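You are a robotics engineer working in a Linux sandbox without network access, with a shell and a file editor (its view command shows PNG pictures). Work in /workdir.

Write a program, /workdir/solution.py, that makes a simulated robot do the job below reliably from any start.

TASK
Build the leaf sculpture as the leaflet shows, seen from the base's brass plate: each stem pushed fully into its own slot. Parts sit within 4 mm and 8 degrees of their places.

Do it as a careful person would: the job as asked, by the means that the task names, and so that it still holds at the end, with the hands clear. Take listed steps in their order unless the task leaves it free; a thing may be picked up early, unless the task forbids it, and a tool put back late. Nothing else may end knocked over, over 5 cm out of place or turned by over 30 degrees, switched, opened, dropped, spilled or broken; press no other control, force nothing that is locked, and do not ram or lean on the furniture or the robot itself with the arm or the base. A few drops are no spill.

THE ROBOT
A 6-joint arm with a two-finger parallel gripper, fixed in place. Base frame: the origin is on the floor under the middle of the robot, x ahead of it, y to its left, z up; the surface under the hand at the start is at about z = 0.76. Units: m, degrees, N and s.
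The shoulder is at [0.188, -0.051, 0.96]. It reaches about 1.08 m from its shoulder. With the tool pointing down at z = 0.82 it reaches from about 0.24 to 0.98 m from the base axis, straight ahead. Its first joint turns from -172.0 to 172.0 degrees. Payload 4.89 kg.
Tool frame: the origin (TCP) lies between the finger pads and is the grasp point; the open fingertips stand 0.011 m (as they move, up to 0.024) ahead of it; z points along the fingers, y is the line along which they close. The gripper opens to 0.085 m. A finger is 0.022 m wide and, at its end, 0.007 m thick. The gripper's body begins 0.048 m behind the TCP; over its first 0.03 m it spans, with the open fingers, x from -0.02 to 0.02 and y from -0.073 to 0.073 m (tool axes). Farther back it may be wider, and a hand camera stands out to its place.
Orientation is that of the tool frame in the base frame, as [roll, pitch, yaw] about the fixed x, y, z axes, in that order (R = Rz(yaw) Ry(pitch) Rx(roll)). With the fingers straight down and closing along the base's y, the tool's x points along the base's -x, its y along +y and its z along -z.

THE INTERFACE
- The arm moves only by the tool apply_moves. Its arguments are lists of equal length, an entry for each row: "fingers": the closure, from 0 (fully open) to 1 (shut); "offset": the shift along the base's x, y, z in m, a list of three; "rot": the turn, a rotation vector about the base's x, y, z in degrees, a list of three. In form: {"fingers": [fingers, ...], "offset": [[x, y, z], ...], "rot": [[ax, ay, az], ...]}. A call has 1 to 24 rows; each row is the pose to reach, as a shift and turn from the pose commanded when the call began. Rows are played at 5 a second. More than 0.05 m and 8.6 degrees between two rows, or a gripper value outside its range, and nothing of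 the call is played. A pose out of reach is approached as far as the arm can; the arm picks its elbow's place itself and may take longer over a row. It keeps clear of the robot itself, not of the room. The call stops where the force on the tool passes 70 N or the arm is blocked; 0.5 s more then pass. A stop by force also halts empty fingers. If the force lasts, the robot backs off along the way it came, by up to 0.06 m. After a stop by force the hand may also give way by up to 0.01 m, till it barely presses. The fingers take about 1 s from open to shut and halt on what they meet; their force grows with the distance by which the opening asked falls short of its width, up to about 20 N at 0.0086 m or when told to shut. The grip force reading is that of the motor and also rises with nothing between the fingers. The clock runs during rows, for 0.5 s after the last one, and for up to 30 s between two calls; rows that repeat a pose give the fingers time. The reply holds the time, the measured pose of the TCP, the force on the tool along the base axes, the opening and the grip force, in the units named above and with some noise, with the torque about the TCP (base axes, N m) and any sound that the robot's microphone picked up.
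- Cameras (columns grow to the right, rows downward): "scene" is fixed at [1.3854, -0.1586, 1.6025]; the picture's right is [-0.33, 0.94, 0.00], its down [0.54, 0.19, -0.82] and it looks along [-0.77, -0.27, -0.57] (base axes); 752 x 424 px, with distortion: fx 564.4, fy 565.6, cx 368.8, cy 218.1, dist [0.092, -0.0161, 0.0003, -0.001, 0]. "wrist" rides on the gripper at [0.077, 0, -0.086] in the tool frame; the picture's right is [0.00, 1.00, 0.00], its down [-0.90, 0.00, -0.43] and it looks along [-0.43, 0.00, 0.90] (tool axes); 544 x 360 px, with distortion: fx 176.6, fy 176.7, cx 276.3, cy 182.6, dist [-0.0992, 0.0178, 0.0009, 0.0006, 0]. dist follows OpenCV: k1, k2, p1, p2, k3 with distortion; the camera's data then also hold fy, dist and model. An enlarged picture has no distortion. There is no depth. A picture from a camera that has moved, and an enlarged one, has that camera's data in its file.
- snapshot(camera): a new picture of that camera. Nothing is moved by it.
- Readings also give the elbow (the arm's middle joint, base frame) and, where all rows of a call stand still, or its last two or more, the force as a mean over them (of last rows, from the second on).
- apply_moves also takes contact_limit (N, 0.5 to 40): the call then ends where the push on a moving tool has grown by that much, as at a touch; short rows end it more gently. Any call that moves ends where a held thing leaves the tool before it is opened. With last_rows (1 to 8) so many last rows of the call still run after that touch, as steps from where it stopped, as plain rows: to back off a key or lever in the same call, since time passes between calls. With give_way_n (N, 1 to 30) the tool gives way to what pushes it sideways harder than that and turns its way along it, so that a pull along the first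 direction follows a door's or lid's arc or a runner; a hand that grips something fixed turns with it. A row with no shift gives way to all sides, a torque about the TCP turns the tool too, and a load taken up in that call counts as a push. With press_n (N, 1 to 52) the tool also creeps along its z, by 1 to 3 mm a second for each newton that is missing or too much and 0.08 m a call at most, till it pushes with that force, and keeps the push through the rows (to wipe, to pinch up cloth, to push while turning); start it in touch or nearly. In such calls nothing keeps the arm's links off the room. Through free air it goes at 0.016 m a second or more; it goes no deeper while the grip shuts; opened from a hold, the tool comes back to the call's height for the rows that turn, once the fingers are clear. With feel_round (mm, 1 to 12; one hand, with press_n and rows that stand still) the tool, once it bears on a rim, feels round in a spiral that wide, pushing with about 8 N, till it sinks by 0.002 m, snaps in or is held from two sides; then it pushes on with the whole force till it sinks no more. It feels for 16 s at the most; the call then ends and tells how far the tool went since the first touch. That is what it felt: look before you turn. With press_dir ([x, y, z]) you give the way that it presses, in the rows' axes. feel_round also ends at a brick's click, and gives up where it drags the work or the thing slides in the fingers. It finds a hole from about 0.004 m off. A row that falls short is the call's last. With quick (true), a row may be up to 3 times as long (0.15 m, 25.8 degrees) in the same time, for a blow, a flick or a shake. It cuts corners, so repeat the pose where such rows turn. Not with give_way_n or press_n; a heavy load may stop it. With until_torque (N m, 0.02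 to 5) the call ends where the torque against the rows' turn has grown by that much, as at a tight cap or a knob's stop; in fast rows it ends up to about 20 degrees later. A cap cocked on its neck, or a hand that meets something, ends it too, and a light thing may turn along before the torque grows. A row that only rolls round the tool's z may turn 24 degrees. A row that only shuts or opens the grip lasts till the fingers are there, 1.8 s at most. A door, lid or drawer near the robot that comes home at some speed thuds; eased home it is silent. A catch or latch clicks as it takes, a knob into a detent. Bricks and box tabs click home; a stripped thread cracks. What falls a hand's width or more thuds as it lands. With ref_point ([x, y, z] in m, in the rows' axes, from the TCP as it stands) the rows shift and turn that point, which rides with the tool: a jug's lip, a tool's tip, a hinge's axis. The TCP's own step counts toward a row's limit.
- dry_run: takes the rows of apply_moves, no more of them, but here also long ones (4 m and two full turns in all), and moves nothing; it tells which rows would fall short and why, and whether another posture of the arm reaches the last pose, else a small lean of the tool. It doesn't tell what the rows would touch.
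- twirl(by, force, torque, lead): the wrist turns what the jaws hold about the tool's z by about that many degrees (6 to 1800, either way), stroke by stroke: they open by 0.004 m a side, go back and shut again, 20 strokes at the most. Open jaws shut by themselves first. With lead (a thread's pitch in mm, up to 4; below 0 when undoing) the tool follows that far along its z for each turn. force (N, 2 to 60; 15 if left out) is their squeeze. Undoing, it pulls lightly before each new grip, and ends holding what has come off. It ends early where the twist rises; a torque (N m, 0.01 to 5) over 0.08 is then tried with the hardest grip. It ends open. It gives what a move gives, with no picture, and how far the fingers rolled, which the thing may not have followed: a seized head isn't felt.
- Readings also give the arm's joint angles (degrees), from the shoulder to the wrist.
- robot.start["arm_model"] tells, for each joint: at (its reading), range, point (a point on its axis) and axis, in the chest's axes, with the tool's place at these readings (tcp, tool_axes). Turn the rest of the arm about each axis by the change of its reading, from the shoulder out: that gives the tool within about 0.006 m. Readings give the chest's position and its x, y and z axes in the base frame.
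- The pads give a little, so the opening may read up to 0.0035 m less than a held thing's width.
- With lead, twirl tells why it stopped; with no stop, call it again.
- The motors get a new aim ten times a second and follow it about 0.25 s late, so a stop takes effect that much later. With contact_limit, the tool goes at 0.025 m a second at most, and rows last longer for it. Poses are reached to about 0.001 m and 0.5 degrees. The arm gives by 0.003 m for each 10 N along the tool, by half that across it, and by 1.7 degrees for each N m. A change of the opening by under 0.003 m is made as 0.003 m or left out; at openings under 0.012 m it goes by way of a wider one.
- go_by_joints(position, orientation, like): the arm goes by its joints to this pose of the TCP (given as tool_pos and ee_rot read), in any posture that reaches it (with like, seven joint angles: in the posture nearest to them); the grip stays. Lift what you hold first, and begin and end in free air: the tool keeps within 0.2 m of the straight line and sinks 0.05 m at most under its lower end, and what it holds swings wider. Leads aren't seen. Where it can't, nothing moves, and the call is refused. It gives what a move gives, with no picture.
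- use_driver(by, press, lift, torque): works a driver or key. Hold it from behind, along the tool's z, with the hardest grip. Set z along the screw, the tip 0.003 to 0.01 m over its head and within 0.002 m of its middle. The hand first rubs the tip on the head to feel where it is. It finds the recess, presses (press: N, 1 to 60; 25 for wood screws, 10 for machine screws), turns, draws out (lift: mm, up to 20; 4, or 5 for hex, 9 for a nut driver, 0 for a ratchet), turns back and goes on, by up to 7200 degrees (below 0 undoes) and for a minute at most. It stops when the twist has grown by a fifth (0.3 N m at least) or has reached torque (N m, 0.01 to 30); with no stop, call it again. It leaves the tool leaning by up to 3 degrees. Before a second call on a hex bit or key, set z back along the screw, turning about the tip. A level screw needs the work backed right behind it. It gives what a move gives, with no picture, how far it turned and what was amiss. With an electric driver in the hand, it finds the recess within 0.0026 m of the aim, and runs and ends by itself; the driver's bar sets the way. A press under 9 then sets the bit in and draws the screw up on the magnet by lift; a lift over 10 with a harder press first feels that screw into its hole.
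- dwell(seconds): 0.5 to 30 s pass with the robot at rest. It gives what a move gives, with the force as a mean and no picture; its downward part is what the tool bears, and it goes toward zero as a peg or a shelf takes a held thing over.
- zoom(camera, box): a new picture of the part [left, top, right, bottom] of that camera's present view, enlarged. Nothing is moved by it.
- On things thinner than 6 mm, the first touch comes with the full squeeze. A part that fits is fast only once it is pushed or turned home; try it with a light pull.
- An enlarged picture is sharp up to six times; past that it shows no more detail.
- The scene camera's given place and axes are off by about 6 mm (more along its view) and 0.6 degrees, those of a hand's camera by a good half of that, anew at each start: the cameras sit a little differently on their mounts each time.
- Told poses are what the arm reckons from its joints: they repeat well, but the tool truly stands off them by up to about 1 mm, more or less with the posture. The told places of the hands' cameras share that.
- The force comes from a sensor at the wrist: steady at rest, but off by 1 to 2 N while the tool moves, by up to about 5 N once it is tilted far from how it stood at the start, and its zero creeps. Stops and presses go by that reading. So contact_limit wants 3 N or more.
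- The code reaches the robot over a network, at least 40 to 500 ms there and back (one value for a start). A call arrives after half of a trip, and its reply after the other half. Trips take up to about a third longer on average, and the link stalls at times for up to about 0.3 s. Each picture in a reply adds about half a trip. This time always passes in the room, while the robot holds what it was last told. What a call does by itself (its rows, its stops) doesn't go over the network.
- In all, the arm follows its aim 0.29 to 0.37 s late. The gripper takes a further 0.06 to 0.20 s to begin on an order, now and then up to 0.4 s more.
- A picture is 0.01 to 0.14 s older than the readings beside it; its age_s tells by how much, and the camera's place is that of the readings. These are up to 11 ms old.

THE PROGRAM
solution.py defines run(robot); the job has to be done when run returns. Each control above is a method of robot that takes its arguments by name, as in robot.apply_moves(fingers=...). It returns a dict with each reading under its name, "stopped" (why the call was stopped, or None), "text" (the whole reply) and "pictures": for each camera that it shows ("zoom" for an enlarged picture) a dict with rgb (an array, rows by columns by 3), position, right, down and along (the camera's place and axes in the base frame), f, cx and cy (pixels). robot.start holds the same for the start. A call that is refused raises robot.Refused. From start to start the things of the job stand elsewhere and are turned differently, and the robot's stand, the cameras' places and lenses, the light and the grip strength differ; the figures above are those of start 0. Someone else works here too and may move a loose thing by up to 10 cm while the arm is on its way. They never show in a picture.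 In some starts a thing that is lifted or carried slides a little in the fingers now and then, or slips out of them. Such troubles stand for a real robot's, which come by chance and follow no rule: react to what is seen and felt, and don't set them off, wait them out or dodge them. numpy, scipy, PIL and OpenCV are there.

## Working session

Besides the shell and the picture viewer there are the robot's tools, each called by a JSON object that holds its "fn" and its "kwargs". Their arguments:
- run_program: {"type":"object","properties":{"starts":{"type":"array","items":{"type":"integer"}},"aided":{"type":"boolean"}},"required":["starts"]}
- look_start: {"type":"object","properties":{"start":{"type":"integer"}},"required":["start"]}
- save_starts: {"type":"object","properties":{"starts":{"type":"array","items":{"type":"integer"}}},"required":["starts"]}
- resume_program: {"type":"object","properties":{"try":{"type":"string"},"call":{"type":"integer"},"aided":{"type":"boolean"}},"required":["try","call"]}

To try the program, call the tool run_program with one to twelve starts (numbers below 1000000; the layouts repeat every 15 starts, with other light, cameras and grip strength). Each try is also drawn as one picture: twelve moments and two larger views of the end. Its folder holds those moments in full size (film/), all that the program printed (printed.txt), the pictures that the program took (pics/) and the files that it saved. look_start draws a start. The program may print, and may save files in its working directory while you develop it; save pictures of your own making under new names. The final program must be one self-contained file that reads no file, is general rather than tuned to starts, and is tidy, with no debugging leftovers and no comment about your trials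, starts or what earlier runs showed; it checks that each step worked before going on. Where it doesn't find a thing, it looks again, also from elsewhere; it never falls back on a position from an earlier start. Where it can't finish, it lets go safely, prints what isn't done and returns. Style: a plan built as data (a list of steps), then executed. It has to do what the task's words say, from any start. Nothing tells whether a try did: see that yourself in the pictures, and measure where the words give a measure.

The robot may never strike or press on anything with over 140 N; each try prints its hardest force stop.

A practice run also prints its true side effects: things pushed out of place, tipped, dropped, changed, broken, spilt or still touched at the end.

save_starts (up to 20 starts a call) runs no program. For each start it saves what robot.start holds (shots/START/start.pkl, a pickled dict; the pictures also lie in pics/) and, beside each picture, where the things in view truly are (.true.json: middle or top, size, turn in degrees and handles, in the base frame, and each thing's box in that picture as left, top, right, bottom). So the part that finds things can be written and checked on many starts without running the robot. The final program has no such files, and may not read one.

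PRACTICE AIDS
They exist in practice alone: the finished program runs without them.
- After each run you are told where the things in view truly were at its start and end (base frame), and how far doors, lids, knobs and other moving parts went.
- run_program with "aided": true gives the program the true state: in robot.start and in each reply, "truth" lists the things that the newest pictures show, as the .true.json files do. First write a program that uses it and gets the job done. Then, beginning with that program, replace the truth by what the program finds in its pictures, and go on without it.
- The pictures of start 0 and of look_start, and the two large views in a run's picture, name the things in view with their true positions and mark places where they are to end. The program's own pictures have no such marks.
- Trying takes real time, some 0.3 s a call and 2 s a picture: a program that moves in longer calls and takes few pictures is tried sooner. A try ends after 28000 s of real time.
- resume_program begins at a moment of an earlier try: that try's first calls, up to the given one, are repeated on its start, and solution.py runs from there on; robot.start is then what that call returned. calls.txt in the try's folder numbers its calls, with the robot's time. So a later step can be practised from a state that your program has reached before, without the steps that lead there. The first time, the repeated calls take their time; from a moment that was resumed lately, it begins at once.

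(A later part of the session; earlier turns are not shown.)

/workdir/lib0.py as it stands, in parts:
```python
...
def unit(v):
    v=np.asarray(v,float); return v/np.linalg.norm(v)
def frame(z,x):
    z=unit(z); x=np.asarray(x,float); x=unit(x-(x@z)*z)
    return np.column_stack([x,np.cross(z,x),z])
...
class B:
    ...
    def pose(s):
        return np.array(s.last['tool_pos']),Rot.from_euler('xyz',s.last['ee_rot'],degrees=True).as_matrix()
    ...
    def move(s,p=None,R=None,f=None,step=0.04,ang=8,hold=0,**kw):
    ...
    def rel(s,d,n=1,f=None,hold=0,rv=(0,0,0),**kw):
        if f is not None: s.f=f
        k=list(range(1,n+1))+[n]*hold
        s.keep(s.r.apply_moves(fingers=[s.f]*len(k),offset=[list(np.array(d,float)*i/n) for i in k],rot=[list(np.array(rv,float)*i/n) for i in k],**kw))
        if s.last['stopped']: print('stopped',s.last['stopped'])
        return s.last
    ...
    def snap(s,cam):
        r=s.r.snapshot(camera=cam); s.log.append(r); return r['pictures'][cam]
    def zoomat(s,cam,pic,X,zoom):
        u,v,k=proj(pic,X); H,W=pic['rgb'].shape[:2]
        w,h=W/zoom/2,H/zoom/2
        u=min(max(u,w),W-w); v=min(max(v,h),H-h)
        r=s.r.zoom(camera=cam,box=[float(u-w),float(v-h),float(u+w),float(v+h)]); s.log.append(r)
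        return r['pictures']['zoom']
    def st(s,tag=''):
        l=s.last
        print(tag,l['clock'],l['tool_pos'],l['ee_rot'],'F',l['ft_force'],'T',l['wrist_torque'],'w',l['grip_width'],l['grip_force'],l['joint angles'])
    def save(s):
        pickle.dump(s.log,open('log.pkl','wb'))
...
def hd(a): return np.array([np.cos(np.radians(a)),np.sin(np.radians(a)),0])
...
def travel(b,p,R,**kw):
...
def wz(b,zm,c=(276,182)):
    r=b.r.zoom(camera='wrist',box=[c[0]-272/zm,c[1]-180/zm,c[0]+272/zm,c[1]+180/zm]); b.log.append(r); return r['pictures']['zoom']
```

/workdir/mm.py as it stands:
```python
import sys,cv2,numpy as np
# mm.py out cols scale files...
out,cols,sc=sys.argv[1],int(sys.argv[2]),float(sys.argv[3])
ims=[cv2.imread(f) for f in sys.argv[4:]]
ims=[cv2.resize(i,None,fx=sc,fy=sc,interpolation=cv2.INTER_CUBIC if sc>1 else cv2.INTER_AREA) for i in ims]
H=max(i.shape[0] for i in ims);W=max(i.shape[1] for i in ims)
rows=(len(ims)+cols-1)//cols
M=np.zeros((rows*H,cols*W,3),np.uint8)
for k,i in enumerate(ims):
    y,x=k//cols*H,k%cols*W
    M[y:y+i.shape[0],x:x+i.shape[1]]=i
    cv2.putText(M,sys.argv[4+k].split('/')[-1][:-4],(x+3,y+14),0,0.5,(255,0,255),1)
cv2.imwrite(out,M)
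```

View /workdir/v/a.png

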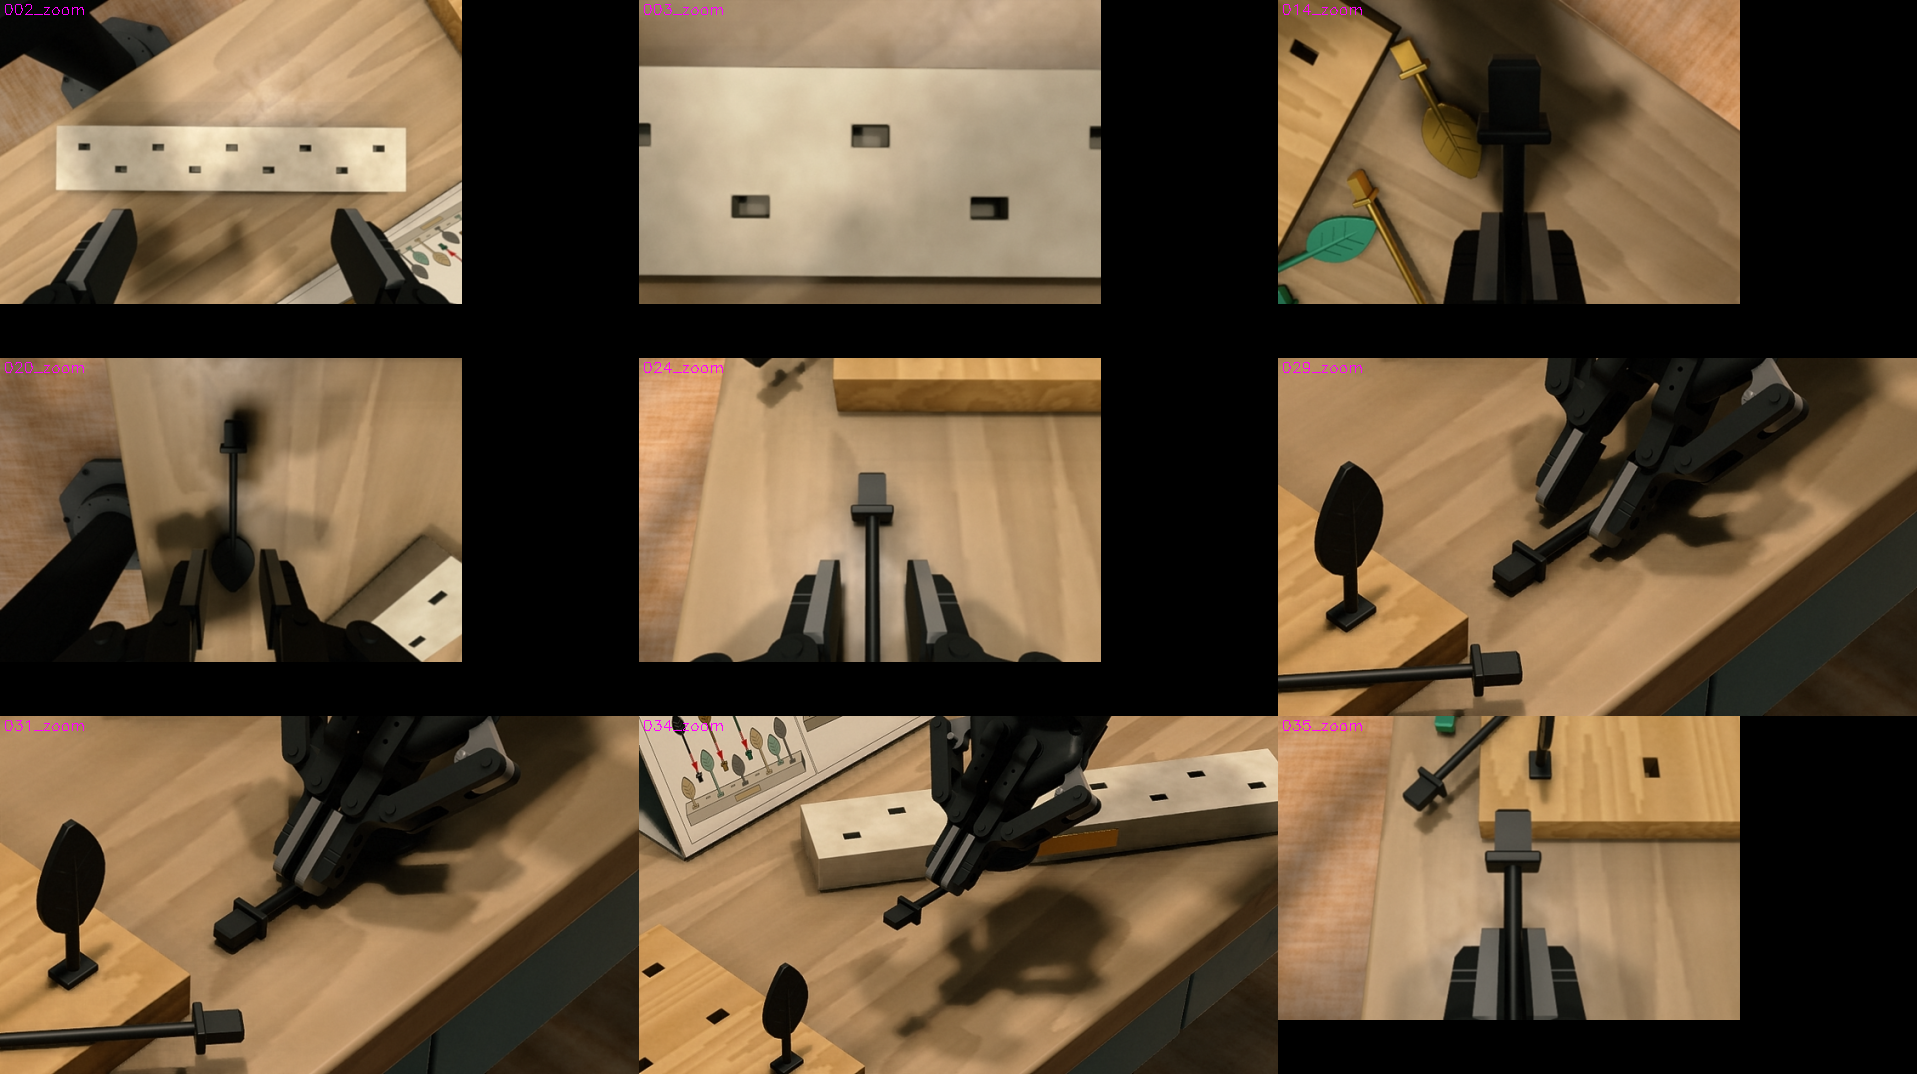

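```bash
cd /workdir; cat > body.py <<'E'
def run(robot):
    b=B(robot); b.f=1; sc=b.snap('scene')
    p,R=b.pose()
    d=unit([-1,0,-0.035]); Rs=frame(d,[0,1,0]); tip=np.array([0.375,-0.4,0.8648])-d*0.072
    Rts=R.T@Rs; pts=R.T@(tip-p); print(pts)
    slot=np.array([0.183,-0.474,0.792])+hd(57)*0.012
    for s in (1,-1):
        Rg=frame(Z,hd(147)*s)@Rts.T
        if Rg[:,2]@hd(57)<0: break
    at=lambda h: slot+Z*h-Rg@pts
    b.move(p+[0,0,0.1])
    travel(b,at(0.12),Rg); b.move(at(0.004),Rg,hold=2); b.st('above'); print(b.pose()[0]-at(0))
    wz(b,4,(276,150)); b.zoomat('scene',sc,slot,8)
    for i in range(12):
        b.rel([0,0,-0.002],n=1,hold=2); b.st(); print('   tip',(b.pose()[0]-at(0)).round(4), [l for l in b.last['text'].split('\n') if 'sound' in l or 'click' in l])
        if i in(3,7,11): wz(b,4,(276,150)); b.zoomat('scene',sc,slot+Z*0.03,4)
        if abs(b.last['ft_force'][2])>25: break
    b.save()
E
cat lib0.py body.py > solution.py
```

```text
(no output)
```

{"fn": "resume_program", "kwargs": {"try": "009_start13", "call": 26, "aided": true}}

```text
start 13: the program ran to its end; ended at 70 s after 24 calls; force stops 0; side effects: leaf medium black is still touched; picture: runs/010_start13/film.png
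truly, at the start (base frame, m): sculpture base middle [0.183, -0.474, 0.776], turned 147.0 degrees; short gold leaf stem middle [0.729, -0.415, 0.765], turned 56.0 degrees; short green leaf stem middle [0.609, -0.361, 0.765], turned -94.0 degrees; short black leaf stem middle [0.52, -0.417, 0.818], turned -180.0 degrees; medium gold leaf stem middle [0.589, -0.611, 0.778], turned 47.0 degrees; medium green leaf stem middle [0.697, -0.574, 0.765], turned 151.0 degrees; medium black leaf stem middle [0.765, -0.394, 0.765], turned -146.0 degrees; tall gold leaf stem middle [0.778, -0.538, 0.774], turned -37.0 degrees; tall green leaf stem middle [0.763, -0.671, 0.768], turned 46.0 degrees; tall black leaf stem middle [0.566, -0.405, 0.787], turned -130.0 degrees
truly, at the end (base frame, m): sculpture base middle [0.183, -0.474, 0.776], turned 147.0 degrees; short gold leaf stem middle [0.729, -0.415, 0.765], turned 56.0 degrees; short green leaf stem middle [0.609, -0.361, 0.765], turned -94.0 degrees; short black leaf stem middle [0.52, -0.417, 0.818], turned -180.0 degrees; medium gold leaf stem middle [0.589, -0.611, 0.778], turned 47.0 degrees; medium green leaf stem middle [0.697, -0.574, 0.765], turned 151.0 degrees; medium black leaf stem middle [0.191, -0.464, 0.848], turned 147.0 degrees; tall gold leaf stem middle [0.778, -0.538, 0.774], turned -37.0 degrees; tall green leaf stem middle [0.763, -0.671, 0.768], turned 46.0 degrees; tall black leaf stem middle [0.566, -0.405, 0.787], turned -130.0 degrees; sculpture leaflet middle [0.196, -0.743, 0.893], turned -180.0 degrees; right table drawer middle [-0.1, -0.51, 0.65], slid to 0.0 (shut 0.0, open 0.33); leaf packing block middle [0.585, -0.482, 0.772], turned -180.0 degrees; teaspoon middle [-0.14, -0.69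, 0.767], turned 80.0 degrees; left table drawer middle [0.6, -0.51, 0.65], slid to 0.0 (shut 0.0, open 0.33)
truly, parts that move: right table drawer slides from 0 (shut) to 330 (open) mm: 0 at the start, 0 to 0 on the way, 0 at the end; left table drawer slides from 0 (shut) to 330 (open) mm: 0 at the start, 0 to 0 on the way, 0 at the end; spray trigger turns from 0 (shut) to 20 (open) degrees: -0 at the start, -0 to -0 on the way, -0 at the end
[-72.   2. 137. 174. 124.  40.]
above 51.2 [0.2009, -0.4463, 0.8606] [180.0, 46.5, 57.3] F [1.5, -0.5, -1.5] T [0.02, 0.21, -0.15] w 0.0061 32.8 [-72.3, 23.6, 0.0, 141.2, 198.6, 124.0, 39.8]
[-0.00019069 -0.00034083  0.00355174]
 53.1 [0.201, -0.4465, 0.859] [180.0, 46.5, 57.3] F [1.6, -0.6, -1.7] T [0.0, 0.21, -0.18] w 0.0061 32.7 [-72.3, 23.9, 0.0, 141.1, 199.0, 124.0, 39.7]
   tip [-0.0001 -0.0005  0.002 ] []
 54.5 [0.2008, -0.4465, 0.8574] [-179.9, 46.7, 57.3] F [0.8, -0.9, 0.8] T [0.0, 0.32, -0.24] w 0.0061 33.4 [-72.2, 24.4, 0.0, 141.1, 199.4, 124.2, 39.8]
   tip [-0.0003 -0.0005  0.0004] []
 55.9 [0.2009, -0.4466, 0.8548] [180.0, 46.5, 57.3] F [1.7, -0.5, -1.6] T [0.01, 0.24, -0.2] w 0.0061 33.7 [-72.3, 24.8, 0.0, 141.2, 199.8, 124.0, 39.7]
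   tip [-0.0002 -0.0006 -0.0022] []
 57.4 [0.2007, -0.4465, 0.8526] [180.0, 46.5, 57.3] F [1.4, -0.5, -1.4] T [0.02, 0.21, -0.18] w 0.0061 33.3 [-72.4, 25.3, 0.0, 141.2, 200.3, 124.0, 39.7]
   tip [-0.0004 -0.0005 -0.0044] []
 59.3 [0.2008, -0.4467, 0.8509] [180.0, 46.5, 57.3] F [1.5, -0.9, -1.2] T [0.08, 0.21, -0.24] w 0.0061 33.3 [-72.4, 25.6, 0.0, 141.2, 200.7, 124.0, 39.7]
   tip [-0.0003 -0.0007 -0.0061] []
 60.7 [0.2006, -0.4466, 0.8486] [180.0, 46.5, 57.3] F [1.6, -0.5, -1.7] T [-0.01, 0.22, -0.2] w 0.0061 33.2 [-72.4, 26.1, 0.0, 141.2, 201.2, 124.0, 39.7]
   tip [-0.0005 -0.0006 -0.0084] []
 62.1 [0.2007, -0.4468, 0.8472] [180.0, 46.5, 57.3] F [2.1, -0.5, -1.3] T [0.04, 0.23, -0.25] w 0.0061 33.0 [-72.4, 26.4, 0.0, 141.2, 201.5, 124.0, 39.7]
   tip [-0.0004 -0.0008 -0.0098] []
 63.5 [0.2005, -0.4467, 0.8452] [180.0, 46.5, 57.3] F [1.6, -0.6, -1.5] T [0.05, 0.22, -0.21] w 0.0061 33.3 [-72.4, 26.8, 0.0, 141.2, 201.9, 124.0, 39.7]
   tip [-0.0006 -0.0007 -0.0118] []
 65.5 [0.201, -0.4463, 0.8431] [-179.9, 46.6, 57.3] F [0.6, -0.8, -0.8] T [0.0, 0.26, -0.21] w 0.0061 33.0 [-72.2, 27.3, 0.0, 141.2, 202.4, 124.2, 39.8]
   tip [-0.0001 -0.0003 -0.0139] []
 67.0 [0.201, -0.4463, 0.8425] [179.9, 46.7, 57.2] F [0.7, -0.2, 3.4] T [0.01, 0.21, -0.2] w 0.0061 33.4 [-72.2, 27.6, 0.0, 141.2, 202.8, 124.2, 39.8]
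   tip [-0.0001 -0.0003 -0.0145] []
 68.4 [0.2008, -0.4461, 0.8424] [179.8, 46.9, 57.1] F [0.6, -0.1, 6.8] T [-0.07, 0.29, -0.23] w 0.0061 33.2 [-72.2, 27.7, 0.0, 141.2, 203.2, 124.3, 39.8]
   tip [-0.0003 -0.0001 -0.0146] []
 69.8 [0.2008, -0.4464, 0.8422] [179.9, 47.2, 57.0] F [-1.6, 0.8, 12.4] T [-0.1, 0.37, -0.27] w 0.0061 33.0 [-72.0, 28.0, 0.0, 141.1, 203.4, 124.7, 39.9]
   tip [-0.0003 -0.0004 -0.0148] []
```

```bash
cd /workdir; python3 mm.py v/a.png 4 0.65 $(ls runs/010_start13/pics/*zoom.png | tail -8)
```

```text
(no output)
```

View /workdir/v/a.png

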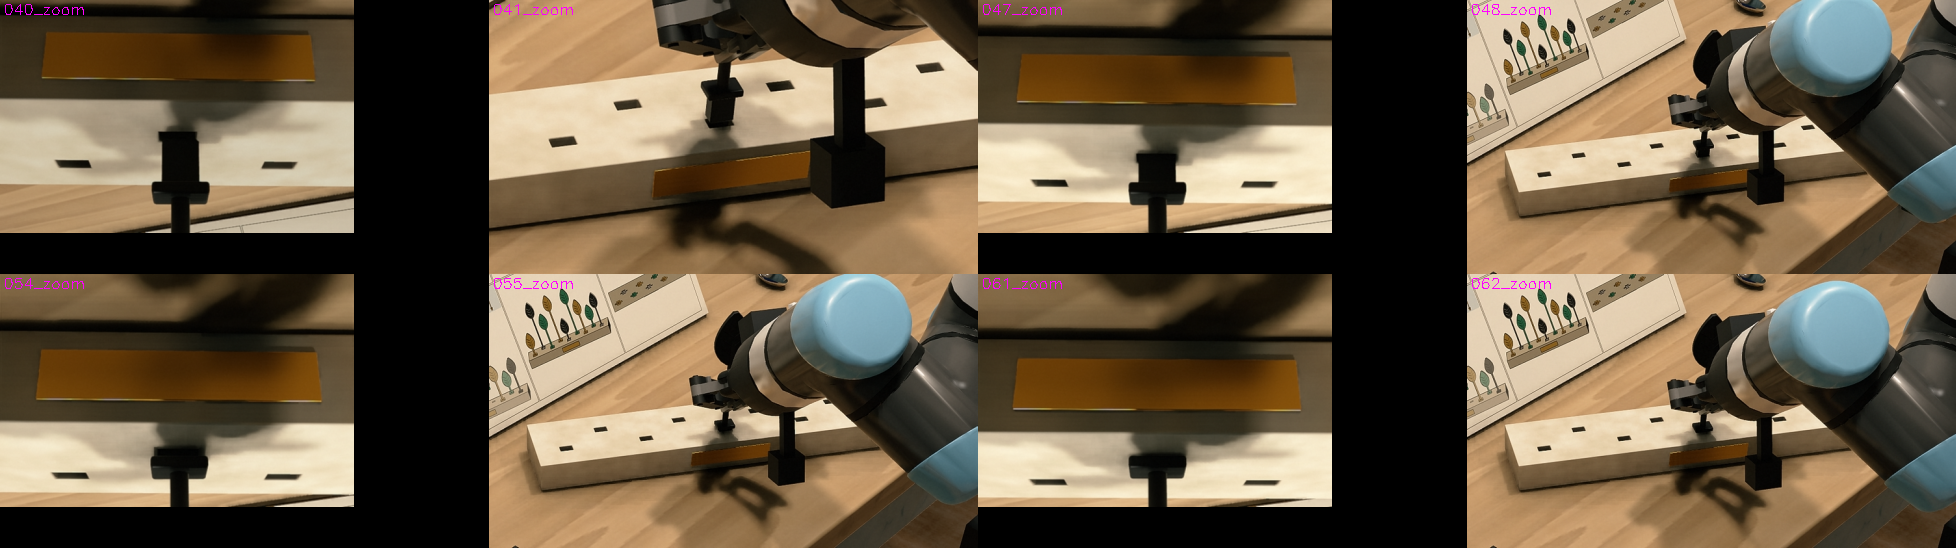

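```bash
mkdir -p /workdir/src; cd /workdir
cat > src/a_basics.py <<'E'
import itertools
from dataclasses import dataclass, field

import cv2
import numpy as np
from scipy import ndimage
from scipy.optimize import least_squares
from scipy.spatial import cKDTree
from scipy.spatial.transform import Rotation

# ---------------------------------------------------------------------------
# Geometry. A pose is a 4 x 4 matrix; lengths are in m and angles in degrees.
# ---------------------------------------------------------------------------

EX, EY, UP = np.eye(3)


def unit(v):
    v = np.asarray(v, float)
    return v / np.linalg.norm(v, axis=-1, keepdims=True)


def heading(angle):
    return np.array([np.cos(np.radians(angle)), np.sin(np.radians(angle)), 0.0])


def bearing(v):
    return np.degrees(np.arctan2(v[1], v[0]))


def turn(axis, angle):
    return Rotation.from_rotvec(unit(axis) * angle, degrees=True).as_matrix()


def axes(z, x):
    """The rotation with this z axis whose x axis is nearest to x."""
    z = unit(z)
    x = unit(x - np.dot(x, z) * z)
    return np.column_stack([x, np.cross(z, x), z])


def pose(position=(0, 0, 0), rotation=np.eye(3)):
    t = np.eye(4)
    t[:3, :3], t[:3, 3] = rotation, position
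    return t


def inverse(t):
    return pose(-t[:3, :3].T @ t[:3, 3], t[:3, :3].T)


def apply(t, points):
    return np.asarray(points, float) @ t[:3, :3].T + t[:3, 3]


def shifted(t, shift):
    return pose(t[:3, 3] + shift, t[:3, :3])


def nudge(six):
    """The small motion with this shift and rotation vector (in radians)."""
    return pose(six[:3], cv2.Rodrigues(np.asarray(six[3:], float))[0])


def turn_between(a, b):
    return Rotation.from_matrix(b[:3, :3] @ a[:3, :3].T).as_rotvec(degrees=True)


def box(x, y, z):
    return np.array(list(itertools.product(x, y, z)), float)


E
cat > src/b_view.py <<'E'
# ---------------------------------------------------------------------------
# Pictures
# ---------------------------------------------------------------------------

def told_pose(picture):
    columns = np.column_stack([picture[k] for k in ("right", "down", "along")])
    return pose(picture["position"], Rotation.from_matrix(columns).as_matrix())


class Camera:
    """One of the robot's cameras, with the error of its told pose."""

    def __init__(self, name, picture):
        self.name, self.lens = name, picture
        self.height, self.width = picture["rgb"].shape[:2]
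        self.error = np.eye(4)

    def window(self, told, target, zoom):
        """The box that enlarges the surroundings of a point, for a zoom call."""
        x, y, z = apply(inverse(told @ self.error), target)
        x, y = np.clip(np.array([x, y]) / max(z, 1e-3), -1.6, 1.6)
        k1, k2 = self.lens["dist"][:2]
        r2 = x * x + y * y
        f = self.lens["f"] * (1 + k1 * r2 + k2 * r2 * r2)
        return self.window_at(self.lens["cx"] + f * x, self.lens["cy"] + f * y, zoom)

    def window_at(self, u, v, zoom):
        w, h = self.width / zoom / 2, self.height / zoom / 2
        u, v = np.clip(u, w, self.width - w), np.clip(v, h, self.height - h)
        return [round(float(k), 2) for k in (u - w, v - h, u + w, v + h)]


class View:
    """An enlarged picture, which is free of distortion."""

    def __init__(self, camera, picture):
        self.camera, self.rgb = camera, picture["rgb"]
        self.told = told_pose(picture)
        self.f, self.centre = picture["f"], np.array([picture["cx"], picture["cy"]])
        self.size = self.rgb.shape[1::-1]
        self.clear = np.ones(self.rgb.shape[:2], np.uint8)

    @property
    def pose(self):
        return self.told @ self.camera.error

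    def project(self, points):
        """Pixels and depths of points."""
        local = apply(inverse(self.pose), points)
        depth = np.maximum(local[..., 2], 1e-3)
        return self.centre + self.f * local[..., :2] / depth[..., None], depth

    def shows(self, pixels):
        u, v = np.round(np.moveaxis(pixels, -1, 0)).astype(int)
        inside = (u >= 0) & (v >= 0) & (u < self.size[0]) & (v < self.size[1])
        return inside & (self.clear[v * inside, u * inside] > 0)

    def on_plane(self, image, chart, z):
        """An image of this view as it falls on the level plane at z."""
        world = inverse(self.pose)
        corner = apply(world, [*chart.corner, z])
        lens = np.array([[self.f, 0, self.centre[0]], [0, self.f, self.centre[1]], [0, 0, 1]])
        warp = lens @ np.column_stack([world[:3, :2] * chart.step, corner])
        return cv2.warpPerspective(image, warp, chart.size,
                                   flags=cv2.INTER_LINEAR | cv2.WARP_INVERSE_MAP)


class Chart:
    """A grid of square cells over the base frame's x and y."""

    def __init__(self, centre, reach, step):
        self.corner, self.step = np.asarray(centre[:2]) - reach, step
        self.size = (int(2 * reach / step) + 1,) * 2

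    def cells(self, points):
        return (np.asarray(points)[..., :2] - self.corner) / self.step

    def places(self, cells):
        return self.corner + np.asarray(cells) * self.step


def sample(image, pixels):
    """The image's values between its pixels."""
    flat = np.asarray(pixels, np.float32).reshape(-1, 2)
    padded = np.resize(flat, (-(-len(flat) // 1024), 1024, 2))
    values = cv2.remap(image, padded, None, cv2.INTER_LINEAR, borderMode=cv2.BORDER_REPLICATE)
    return values.reshape(-1, *image.shape[2:])[:len(flat)].reshape(*pixels.shape[:-1], *image.shape[2:])


E
cat > t_pat.py <<'E'
exec(open('src/a_basics.py').read()+open('src/b_view.py').read())
import pickle,json
BASE=np.array([[(i-4)*0.04,-0.012 if i%2==0 else 0.012] for i in range(9)])
BLOCK=np.array(list(itertools.product((-.065,0,.065),repeat=2)))
def dark_spots(views,chart,z):
    out=[]
    for v in views:
        g=v.on_plane(np.log(v.rgb[:,:,:2].mean(2,dtype=np.float32)+12),chart,z)
        ok=cv2.erode(v.on_plane(v.clear*255,chart,z),np.ones((13,13)))>250
        n=int(0.018/chart.step)|1
        dark=cv2.GaussianBlur(cv2.morphologyEx(g,cv2.MORPH_BLACKHAT,np.ones((n,n))),(0,0),0.002/chart.step)
        rr=0.0135/chart.step
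        ys,xs=np.nonzero((dark==cv2.dilate(dark,np.ones((n,n))))&(dark>0.2)&ok)
        c=np.column_stack([xs,ys]).astype(float)
        if not len(c): continue
        ring=sample(g,c[:,None]+rr*np.array([heading(a)[:2] for a in range(0,360,20)]))
        mid=sample(cv2.GaussianBlur(g,(0,0),0.0015/chart.step),c)
        good=(ring.min(1)-mid>0.15)&(np.ptp(ring,axis=1)<0.8*(np.median(ring,1)-mid))
        out.append(chart.places(c[good]))
    return np.vstack(out)
def match(spots,pat,tol=0.004):
    tree=cKDTree(spots); best=(0,None)
    zs=spots@[1,1j]; zp=pat@[1,1j]
    for i,j in itertools.permutations(range(9),2):
        d=abs(zp[j]-zp[i])
        if i>j or d>0.135 or d<0.06: continue
        D=zs[None]-zs[:,None]
        a,b=np.nonzero(abs(abs(D)-d)<tol)
        if not len(a): continue
        r=D[a,b]/(zp[j]-zp[i]); r/=abs(r)
        t=(zs[a]+zs[b])/2-r*(zp[i]+zp[j])/2
        P=t[:,None]+r[:,None]*zp
        dist,_=tree.query(np.stack([P.real,P.imag],-1))
        sc=np.exp(-(dist/(1.5*tol))**2).sum(1)
        k=sc.argmax()
        if sc[k]>best[0]: best=(sc[k],t[k],np.degrees(np.angle(r[k])))
    return best
for i in range(15):
    s=pickle.load(open(f'shots/{i}/start.pkl','rb')); p=dict(s['pictures']['scene'])
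    K=np.array([[p['f'],0,p['cx']],[0,p['fy'],p['cy']],[0,0,1]]); K2=K.copy(); K2[1,1]=p['f']
    p['rgb']=cv2.undistort(p['rgb'],K,p['dist'],None,K2)
    v=View(Camera('scene',p),p); ch=Chart([0.06,0],1.0,0.0015)
    T={t['name']:t for t in json.load(open(f'shots/{i}/pics/000_scene.true.json'))['things']}
    a=dark_spots([v],ch,0.792); b=dark_spots([v],ch,0.784)
    print(i,len(a),np.round(match(a,BASE),3),T['sculpture base']['centre'],T['sculpture base']['yaw'],np.round(match(b,BLOCK),3))
E
python3 t_pat.py
```

```text
0 43 [ 8.764+0.j     0.025-0.546j 13.782+0.j   ] [0.026, -0.546, 0.776] 14.0 [  8.846+0.j      0.536-0.529j 180.   +0.j   ]
1 67 [  8.112+0.j      0.231-0.477j -27.681+0.j   ] [0.207, -0.492, 0.776] -27.0 [  6.62 +0.j      0.653-0.472j -90.   +0.j   ]
2 75 [ 8.19400e+00+0.j     1.32000e-01-0.541j -1.65069e+02+0.j   ] [0.125, -0.552, 0.776] -165.0 [ 8.078+0.j     0.535-0.474j 89.326+0.j   ]
3 45 [  6.49 +0.j     0.415+0.16j -58.325+0.j  ] [0.397, 0.174, 0.776] -59.0 [5.27 +0.j   0.39 +0.58j 1.302+0.j  ]
4 57 [  8.831+0.j      0.269-0.419j 174.331+0.j   ] [0.269, -0.406, 0.776] 174.0 [  6.818+0.j      0.685-0.446j 180.   +0.j   ]
5 48 [  8.889+0.j      0.167-0.527j -19.296+0.j   ] [0.165, -0.538, 0.776] -19.0 [  4.285+0.j      0.586-0.522j -90.   +0.j   ]
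6 47 [  8.582+0.j      0.295-0.548j -11.094+0.j   ] [0.291, -0.55, 0.776] -11.0 [  6.82 +0.j      0.635-0.482j 180.   +0.j   ]
7 47 [  8.837+0.j      0.193-0.513j -20.252+0.j   ] [0.188, -0.515, 0.776] -20.0 [  8.581+0.j     0.636-0.52j -89.326+0.j  ]
8 60 [7.649+0.j    0.324-0.396j 0.559+0.j   ] [0.274, -0.397, 0.776] -180.0 [8.272+0.j    0.692-0.476j 0.659+0.j   ]
9 47 [   8.801+0.j       0.165-0.519j -163.118+0.j   ] [0.172, -0.524, 0.776] -163.0 [  7.25 +0.j      0.627-0.532j 178.668+0.j   ]
10 61 [  8.646+0.j      0.208-0.449j -27.241+0.j   ] [0.196, -0.437, 0.776] -27.0 [ 6.512+0.j     0.642-0.445j 90.   +0.j   ]
11 62 [  8.871+0.j      0.235-0.573j 177.117+0.j   ] [0.226, -0.547, 0.776] 177.0 [   7.846+0.j       0.544-0.453j -179.341+0.j   ]
12 46 [   6.303+0.j       0.235-0.565j -155.298+0.j   ] [0.27, -0.572, 0.776] -154.0 [ 8.142+0.j     0.612-0.526j 89.349+0.j   ]
13 38 [  7.837+0.j      0.178-0.489j 147.529+0.j   ] [0.183, -0.474, 0.776] 147.0 [8.099+0.j    0.581-0.492j 0.   +0.j   ]
14 60 [   5.9  +0.j       0.226-0.465j -156.838+0.j   ] [0.201, -0.451, 0.776] -158.0 [  7.641+0.j      0.556-0.495j -90.   +0.j   ]
```

```bash
cd /workdir; cat > src/c_arm.py <<'E'
# ---------------------------------------------------------------------------
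# The arm
# ---------------------------------------------------------------------------

class Kinematics:
    """Closed-form joints of the six-joint arm, elbow up and wrist not flipped."""

    def __init__(self, start):
        model = start["arm_model"]
        real = [k for k, axis in enumerate(model["axis"]) if np.any(axis)]
        point = np.array(model["point"])[real]
        across, last = np.array(model["axis"])[[real[1], real[5]]]
        self.limits = np.array(model["range"])[real]
        self.origin = np.array(start["chest position"]) + point[0]

        def flat(v):
            return np.linalg.norm(v - across * (v @ across))

        self.upper, self.fore = flat(point[2] - point[1]), flat(point[3] - point[2])
        self.side = (point[4] - point[0]) @ across
        self.reach = (np.array(model["tcp"]) - point[4]) @ last
        self.link = np.linalg.norm(np.array(model["tcp"]) - self.reach * last - point[4])

    def solve(self, tool):
        """The joints for a pose of the tool, or None where it is out of reach."""
        x, z = tool[:3, 0], tool[:3, 2]
        centre = tool[:3, 3] - self.reach * z - self.origin
        radius = np.hypot(centre[0], centre[1])
        if radius < self.side + 0.03:
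            return None
        swing = bearing(centre) - np.degrees(np.arcsin(self.side / radius))
        out, across = heading(swing), heading(swing + 90)
        link = unit(np.cross(z, across))
        wrist = centre - self.link * link
        r, h = wrist @ out, wrist[2]
        cosine = (r * r + h * h - self.upper ** 2 - self.fore ** 2) / (2 * self.upper * self.fore)
        if abs(cosine) > 1:
            return None
        elbow = np.arccos(cosine)
        lift = np.arctan2(r, h) - np.arctan2(self.fore * np.sin(elbow), self.upper + self.fore * cosine)
        pitch = np.arctan2(-link[2], link @ out)
        yaw = np.arccos(np.clip(-z @ across, -1, 1))
        roll = np.arctan2(np.cross(-link, x) @ z, -link @ x)
        return np.array([swing, *np.degrees([lift, elbow, lift + elbow - pitch, yaw, roll])])

    def joints(self, tool):
        """As solve, but only for a posture that is well within the arm's range."""
        q = self.solve(tool)
        if q is None or np.any(q < self.limits[:, 0] + 4) or np.any(q > self.limits[:, 1] - 4):
            return None
        return q if 14 < q[2] < 150 and 20 < q[4] < 160 and 0 < q[3] < 225 else None

    def chain(self, q):
        """The places of shoulder, elbow and wrist joints, and the tool's pose."""
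        out, across = heading(q[0]), heading(q[0] + 90)

        def leaning(angle):
            return out * np.sin(np.radians(angle)) + UP * np.cos(np.radians(angle))

        elbow = self.origin + self.upper * leaning(q[1])
        wrist = elbow + self.fore * leaning(q[1] + q[2])
        link = leaning(q[1] + q[2] - q[3] + 90)
        centre = wrist + self.side * across + self.link * link
        z = turn(-link, q[4] - 90) @ np.cross(across, link)
        places = np.array([self.origin + self.side * across, elbow + self.side * across, elbow,
                           wrist, wrist + self.side * across, centre])
        return places, pose(centre + self.reach * z, axes(z, turn(z, q[5]) @ -link))


class Blocked(Exception):
    """A step went otherwise than planned."""


class Arm:
    ROW_SHIFT, ROW_TURN, ROWS, FULL_OPENING = 0.045, 8.0, 24, 0.085

    def __init__(self, robot):
        self.robot, self.reading = robot, robot.start
        self.kinematics = Kinematics(robot.start)
        self.closure = 0.0

    @property
    def pose(self):
        rotation = Rotation.from_euler("xyz", self.reading["ee_rot"], degrees=True)
        return pose(self.reading["tool_pos"], rotation.as_matrix())

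    @property
    def opening(self):
        return self.reading["grip_width"]

    @property
    def force(self):
        return np.array(self.reading["ft_force"])

    def set_opening(self, opening):
        """Choose the opening that the next rows will ask for."""
        self.closure = float(np.clip(1 - opening / self.FULL_OPENING, 0, 1))

    def rows_between(self, a, b, pace=1.0):
        """Poses from a to b: in a straight line, turning as the joints would."""
        qa, qb = self.kinematics.solve(a), self.kinematics.solve(b)
        whole = turn_between(a, b)
        by_joints = qa is not None and qb is not None and max(np.linalg.norm(whole), abs(qa[5] - qb[5])) > 25
        shift = b[:3, 3] - a[:3, 3]
        count = int(max(np.linalg.norm(shift) / self.ROW_SHIFT, np.linalg.norm(whole) / self.ROW_TURN) / pace) + 1
        while True:
            rows = []
            for t in np.arange(1, count) / count:
                if by_joints:
                    rotation = self.kinematics.chain(qa + (qb - qa) * t)[1][:3, :3]
                else:
                    rotation = Rotation.from_rotvec(whole * t, degrees=True).as_matrix() @ a[:3, :3]
                rows.append(pose(a[:3, 3] + shift * t, rotation))
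            rows.append(b)
            widest = max(np.linalg.norm(turn_between(p, q)) for p, q in zip([a] + rows, rows))
            if widest <= self.ROW_TURN * pace:
                return rows
            count += 1 + int(count * (widest / (self.ROW_TURN * pace) - 1))

    def play(self, rows, **options):
        """Go through these poses; tells why the arm stopped short, or None."""
        origin = self.pose
        for first in range(0, len(rows), self.ROWS):
            part = rows[first:first + self.ROWS]
            self.reading = self.robot.apply_moves(
                fingers=[self.closure] * len(part),
                offset=[(row[:3, 3] - origin[:3, 3]).tolist() for row in part],
                rot=[turn_between(origin, row).tolist() for row in part], **options)
            if self.reading["stopped"]:
                return self.reading["stopped"]
            origin = part[-1]
        return None

    def through(self, stations, pace=1.0):
        """Go through free air by way of these poses and come to rest."""
        rows = []
        for a, b in zip([self.pose] + stations, stations):
            rows += self.rows_between(a, b, pace)
        stop = self.play(rows + rows[-1:])
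        if stop:
            raise Blocked(stop)

    def grip(self, opening):
        self.set_opening(opening)
        self.play([self.pose] * 3)


E
cat > collect.py <<'E'
import pickle
def run(robot):
    arm=Arm(robot); st=robot.start; K=arm.kinematics
    cams={k:Camera(k,st['pictures'][k]) for k in('scene','wrist')}
    mount=inverse(arm.pose)@told_pose(st['pictures']['wrist'])
    T={t['name']:t for t in st['truth']}
    m=np.mean([t['centre'] for n,t in T.items() if 'stem' in n],0)
    blocks=np.array([[x,y] for x in(.535,.585,.635,.685) for y in (-.432,-.482,-.532)]+[[.382,.585]])
    blk=np.append(m[:2],0.77); base=np.array(T['sculpture base']['centre'])
    along=EY if m[1]>0 else EX
    away=EX if m[1]>0 else -EY
    data={'start':{k:v for k,v in st.items()},'shots':[]}
    def shoot(tag,cam,boxes):
        pics=[robot.zoom(camera=cam,box=b)['pictures']['zoom'] for b in boxes]
        data['shots'].append(dict(tag=tag,cam=cam,pics=pics,tool=arm.pose,opening=arm.opening))
    def gaze(eye,target,lean=18):
        best=None; q0=K.solve(arm.pose)
        for a in range(0,360,15):
            R=axes(target-eye,heading(a))@axes([-np.sin(np.radians(lean)),0,np.cos(np.radians(lean))],EX).T
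            t=pose(eye-R@mount[:3,3],R); q=K.joints(t)
            if q is None: continue
            c=abs(q-q0)[5]/400+abs(heading(a)@along)*2
            if best is None or c<best[0]: best=(c,t)
        return best and best[1]
    def go(t):
        arm.through([t])
    arm.through([pose([*arm.pose[:2,3],1.12],arm.pose[:3,:3])])
    wc=cams['wrist']; sc=cams['scene']; told=told_pose(sc.lens)
    for off in (-away*0.14+UP*0.36,away*0.03+along*0.16+UP*0.38):
        t=gaze(base+off,base,10)
        if t is None: print('no base view'); continue
        go(t); shoot('base','wrist',[wc.window(arm.pose@mount,base+along*k,3.2) for k in (-.08,.08)])
        if len(data['shots'])==1:
            d=np.linalg.norm(told[:3,3]-blk); z=min(6,d/0.0008/sc.lens['f'])
            right=told[:3,0]; fw=unit(np.cross(UP,right))
            shoot('survey','scene',[sc.window(told,blk+right*a+fw*b,z*0.85) for a in(-.15,.15) for b in(-.14,.14)])
    for a,b in ((-1,-1),(-1,1),(1,1),(1,-1)):
        eye=blk+along*0.17*a+away*(0.14*b-0.03)+UP*0.38
        for k in range(20):
            t=gaze(eye,blk+along*0.07*a+away*0.04*b,8)
            if t is not None: break
            eye=eye-unit([eye[0]-.06,eye[1],0])*0.02
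        go(t); 
        shoot('survey','wrist',[wc.window_at(u,v,2.4) for u in(172,380) for v in(72,195)])
    pickle.dump(data,open('data.pkl','wb'))
E
cat src/a_basics.py src/b_view.py src/c_arm.py collect.py > solution.py; python3 - <<'E'
exec(open('/workdir/solution.py').read())
s=pickle.load(open('/workdir/shots/0/start.pkl','rb')); K=Kinematics(s); print(K.__dict__)
T=pose([0.7517,-0.1674,1.0675],Rotation.from_euler('xyz',[-179.9,40.7,-133.2],degrees=True).as_matrix())
q=K.solve(T); print(q, abs(K.chain(q)[1]-T).max())
E
```

```text
{'limits': array([[-170.,  170.],
       [ -95.,  112.],
       [   2.,  164.],
       [ -66.,  273.],
       [-170.,  170.],
       [-175.,  175.]]), 'origin': array([0.0601, 0.    , 0.96  ]), 'upper': np.float64(0.4249907576979197), 'fore': np.float64(0.39201901737291134), 'side': np.float64(0.13396744), 'reach': np.float64(0.24199649999999998), 'link': np.float64(0.10000978666766122)}
[-37.74739831  21.89859671  84.66153433 111.36305679 130.46481164
 -82.73919421] 1.2830325202865587
```

{"fn": "run_program", "kwargs": {"starts": [10,3], "aided": true}}

```text
start 10: the simulator could not run this start; take another

start 3: the simulator could not run this start; take another
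```

```bash
cd /workdir; sed -i 's/np.clip(-z @ across, -1, 1)/np.clip(z @ across, -1, 1)/' src/c_arm.py; cat src/a_basics.py src/b_view.py src/c_arm.py collect.py > solution.py; python3 - <<'E'
exec(open('/workdir/solution.py').read())
s=pickle.load(open('/workdir/shots/0/start.pkl','rb')); K=Kinematics(s)
T=pose([0.7517,-0.1674,1.0675],Rotation.from_euler('xyz',[-179.9,40.7,-133.2],degrees=True).as_matrix())
q=K.solve(T); print(q, abs(K.chain(q)[1]-T).max())
E
ls runs | tail -3; ls runs/011*
```

```text
[-37.74739831  21.89859671  84.66153433 111.36305679  49.53518836
 -82.73919421] 4.440892098500626e-16
010_start13
011_start10
011_start3
runs/011_start10:
pics
printed.txt
solution.py

runs/011_start3:
pics
printed.txt
solution.py
```

{"fn": "run_program", "kwargs": {"starts": [10], "aided": true}}

```text
start 10: the program ran to its end; ended at 27 s after 32 calls; force stops 0; side effects: none; picture: runs/012_start10/film.png
truly, at the start (base frame, m): sculpture base middle [0.196, -0.437, 0.776], turned -27.0 degrees; short gold leaf stem middle [0.726, -0.549, 0.765], turned -50.0 degrees; short green leaf stem middle [0.782, -0.53, 0.765], turned -25.0 degrees; short black leaf stem middle [0.584, -0.588, 0.765], turned 25.0 degrees; medium gold leaf stem middle [0.515, -0.311, 0.765], turned 133.0 degrees; medium green leaf stem middle [0.57, -0.432, 0.84], turned -180.0 degrees; medium black leaf stem middle [0.76, -0.554, 0.769], turned -67.0 degrees; tall gold leaf stem middle [0.664, -0.345, 0.787], turned -119.0 degrees; tall green leaf stem middle [0.7, -0.497, 0.863], turned -180.0 degrees; tall black leaf stem middle [0.846, -0.411, 0.774], turned 177.0 degrees; teaspoon middle [-0.09, -0.64, 0.767], turned 80.0 degrees; sculpture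 leaflet middle [0.326, -0.683, 0.893], turned -179.0 degrees; mug middle [-0.21, -0.65, 0.807], turned 150.0 degrees; right table drawer middle [-0.05, -0.46, 0.65], slid to 0.0 (shut 0.0, open 0.33); milk jug middle [-0.08, -0.84, 0.81], turned -180.0 degrees; tumbler middle [0.07, -0.87, 0.806], turned 180.0 degrees
truly, at the end (base frame, m): sculpture base middle [0.196, -0.437, 0.776], turned -27.0 degrees; short gold leaf stem middle [0.726, -0.549, 0.765], turned -50.0 degrees; short green leaf stem middle [0.782, -0.53, 0.765], turned -25.0 degrees; short black leaf stem middle [0.584, -0.588, 0.765], turned 25.0 degrees; medium gold leaf stem middle [0.515, -0.311, 0.765], turned 133.0 degrees; medium green leaf stem middle [0.57, -0.432, 0.84], turned -180.0 degrees; medium black leaf stem middle [0.76, -0.554, 0.769], turned -67.0 degrees; tall gold leaf stem middle [0.664, -0.345, 0.787], turned -119.0 degrees; tall green leaf stem middle [0.7, -0.497, 0.863], turned -180.0 degrees; tall black leaf stem middle [0.846, -0.411, 0.774], turned 177.0 degrees; leaf packing block middle [0.635, -0.432, 0.772], turned -180.0 degrees
truly, parts that move: right table drawer slides from 0 (shut) to 330 (open) mm: 0 at the start, 0 to 0 on the way, 0 at the end; remote power key slides from 0 (shut) to 2 (open) mm: -0 at the start, -0 to -0 on the way, -0 at the end; remote louder key slides from 0 (shut) to 2 (open) mm: -0 at the start, -0 to -0 on the way, -0 at the end; remote quieter key slides from 0 (shut) to 2 (open) mm: -0 at the start, -0 to -0 on the way, -0 at the end; remote channel key slides from 0 (shut) to 2 (open) mm: -0 at the start, -0 to -0 on the way, -0 at the end; remote mute key slides from 0 (shut) to 2 (open) mm: -0 at the start, -0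 to -0 on the way, -0 at the end; spray trigger turns from 0 (shut) to 20 (open) degrees: -0 at the start, -0 to -0 on the way, -0 at the end
```

```bash
cd /workdir; python3 - <<'E'
s=open('src/c_arm.py').read()
s=s.replace("""        while True:
            rows = []""","""        for _ in range(6):
            rows = []""").replace("""            count += 1 + int(count * (widest / (self.ROW_TURN * pace) - 1))
""","""            count += 1 + int(count * min(widest / (self.ROW_TURN * pace) - 1, 0.5))
        raise Blocked("no smooth way between two poses")
""")
open('src/c_arm.py','w').write(s)
E
cat > watchdog.py <<'E'
import threading as _th, os as _os
def _bark():
    print('WATCHDOG',flush=True); _os._exit(3)
_t=_th.Timer(WATCH,_bark); _t.daemon=True; _t.start()
E
(echo WATCH=400; cat watchdog.py src/a_basics.py src/b_view.py src/c_arm.py collect.py) > solution.py
python3 mm.py v/a.png 6 0.6 $(ls runs/012_start10/pics/*zoom.png)
```

```text
(no output)
```

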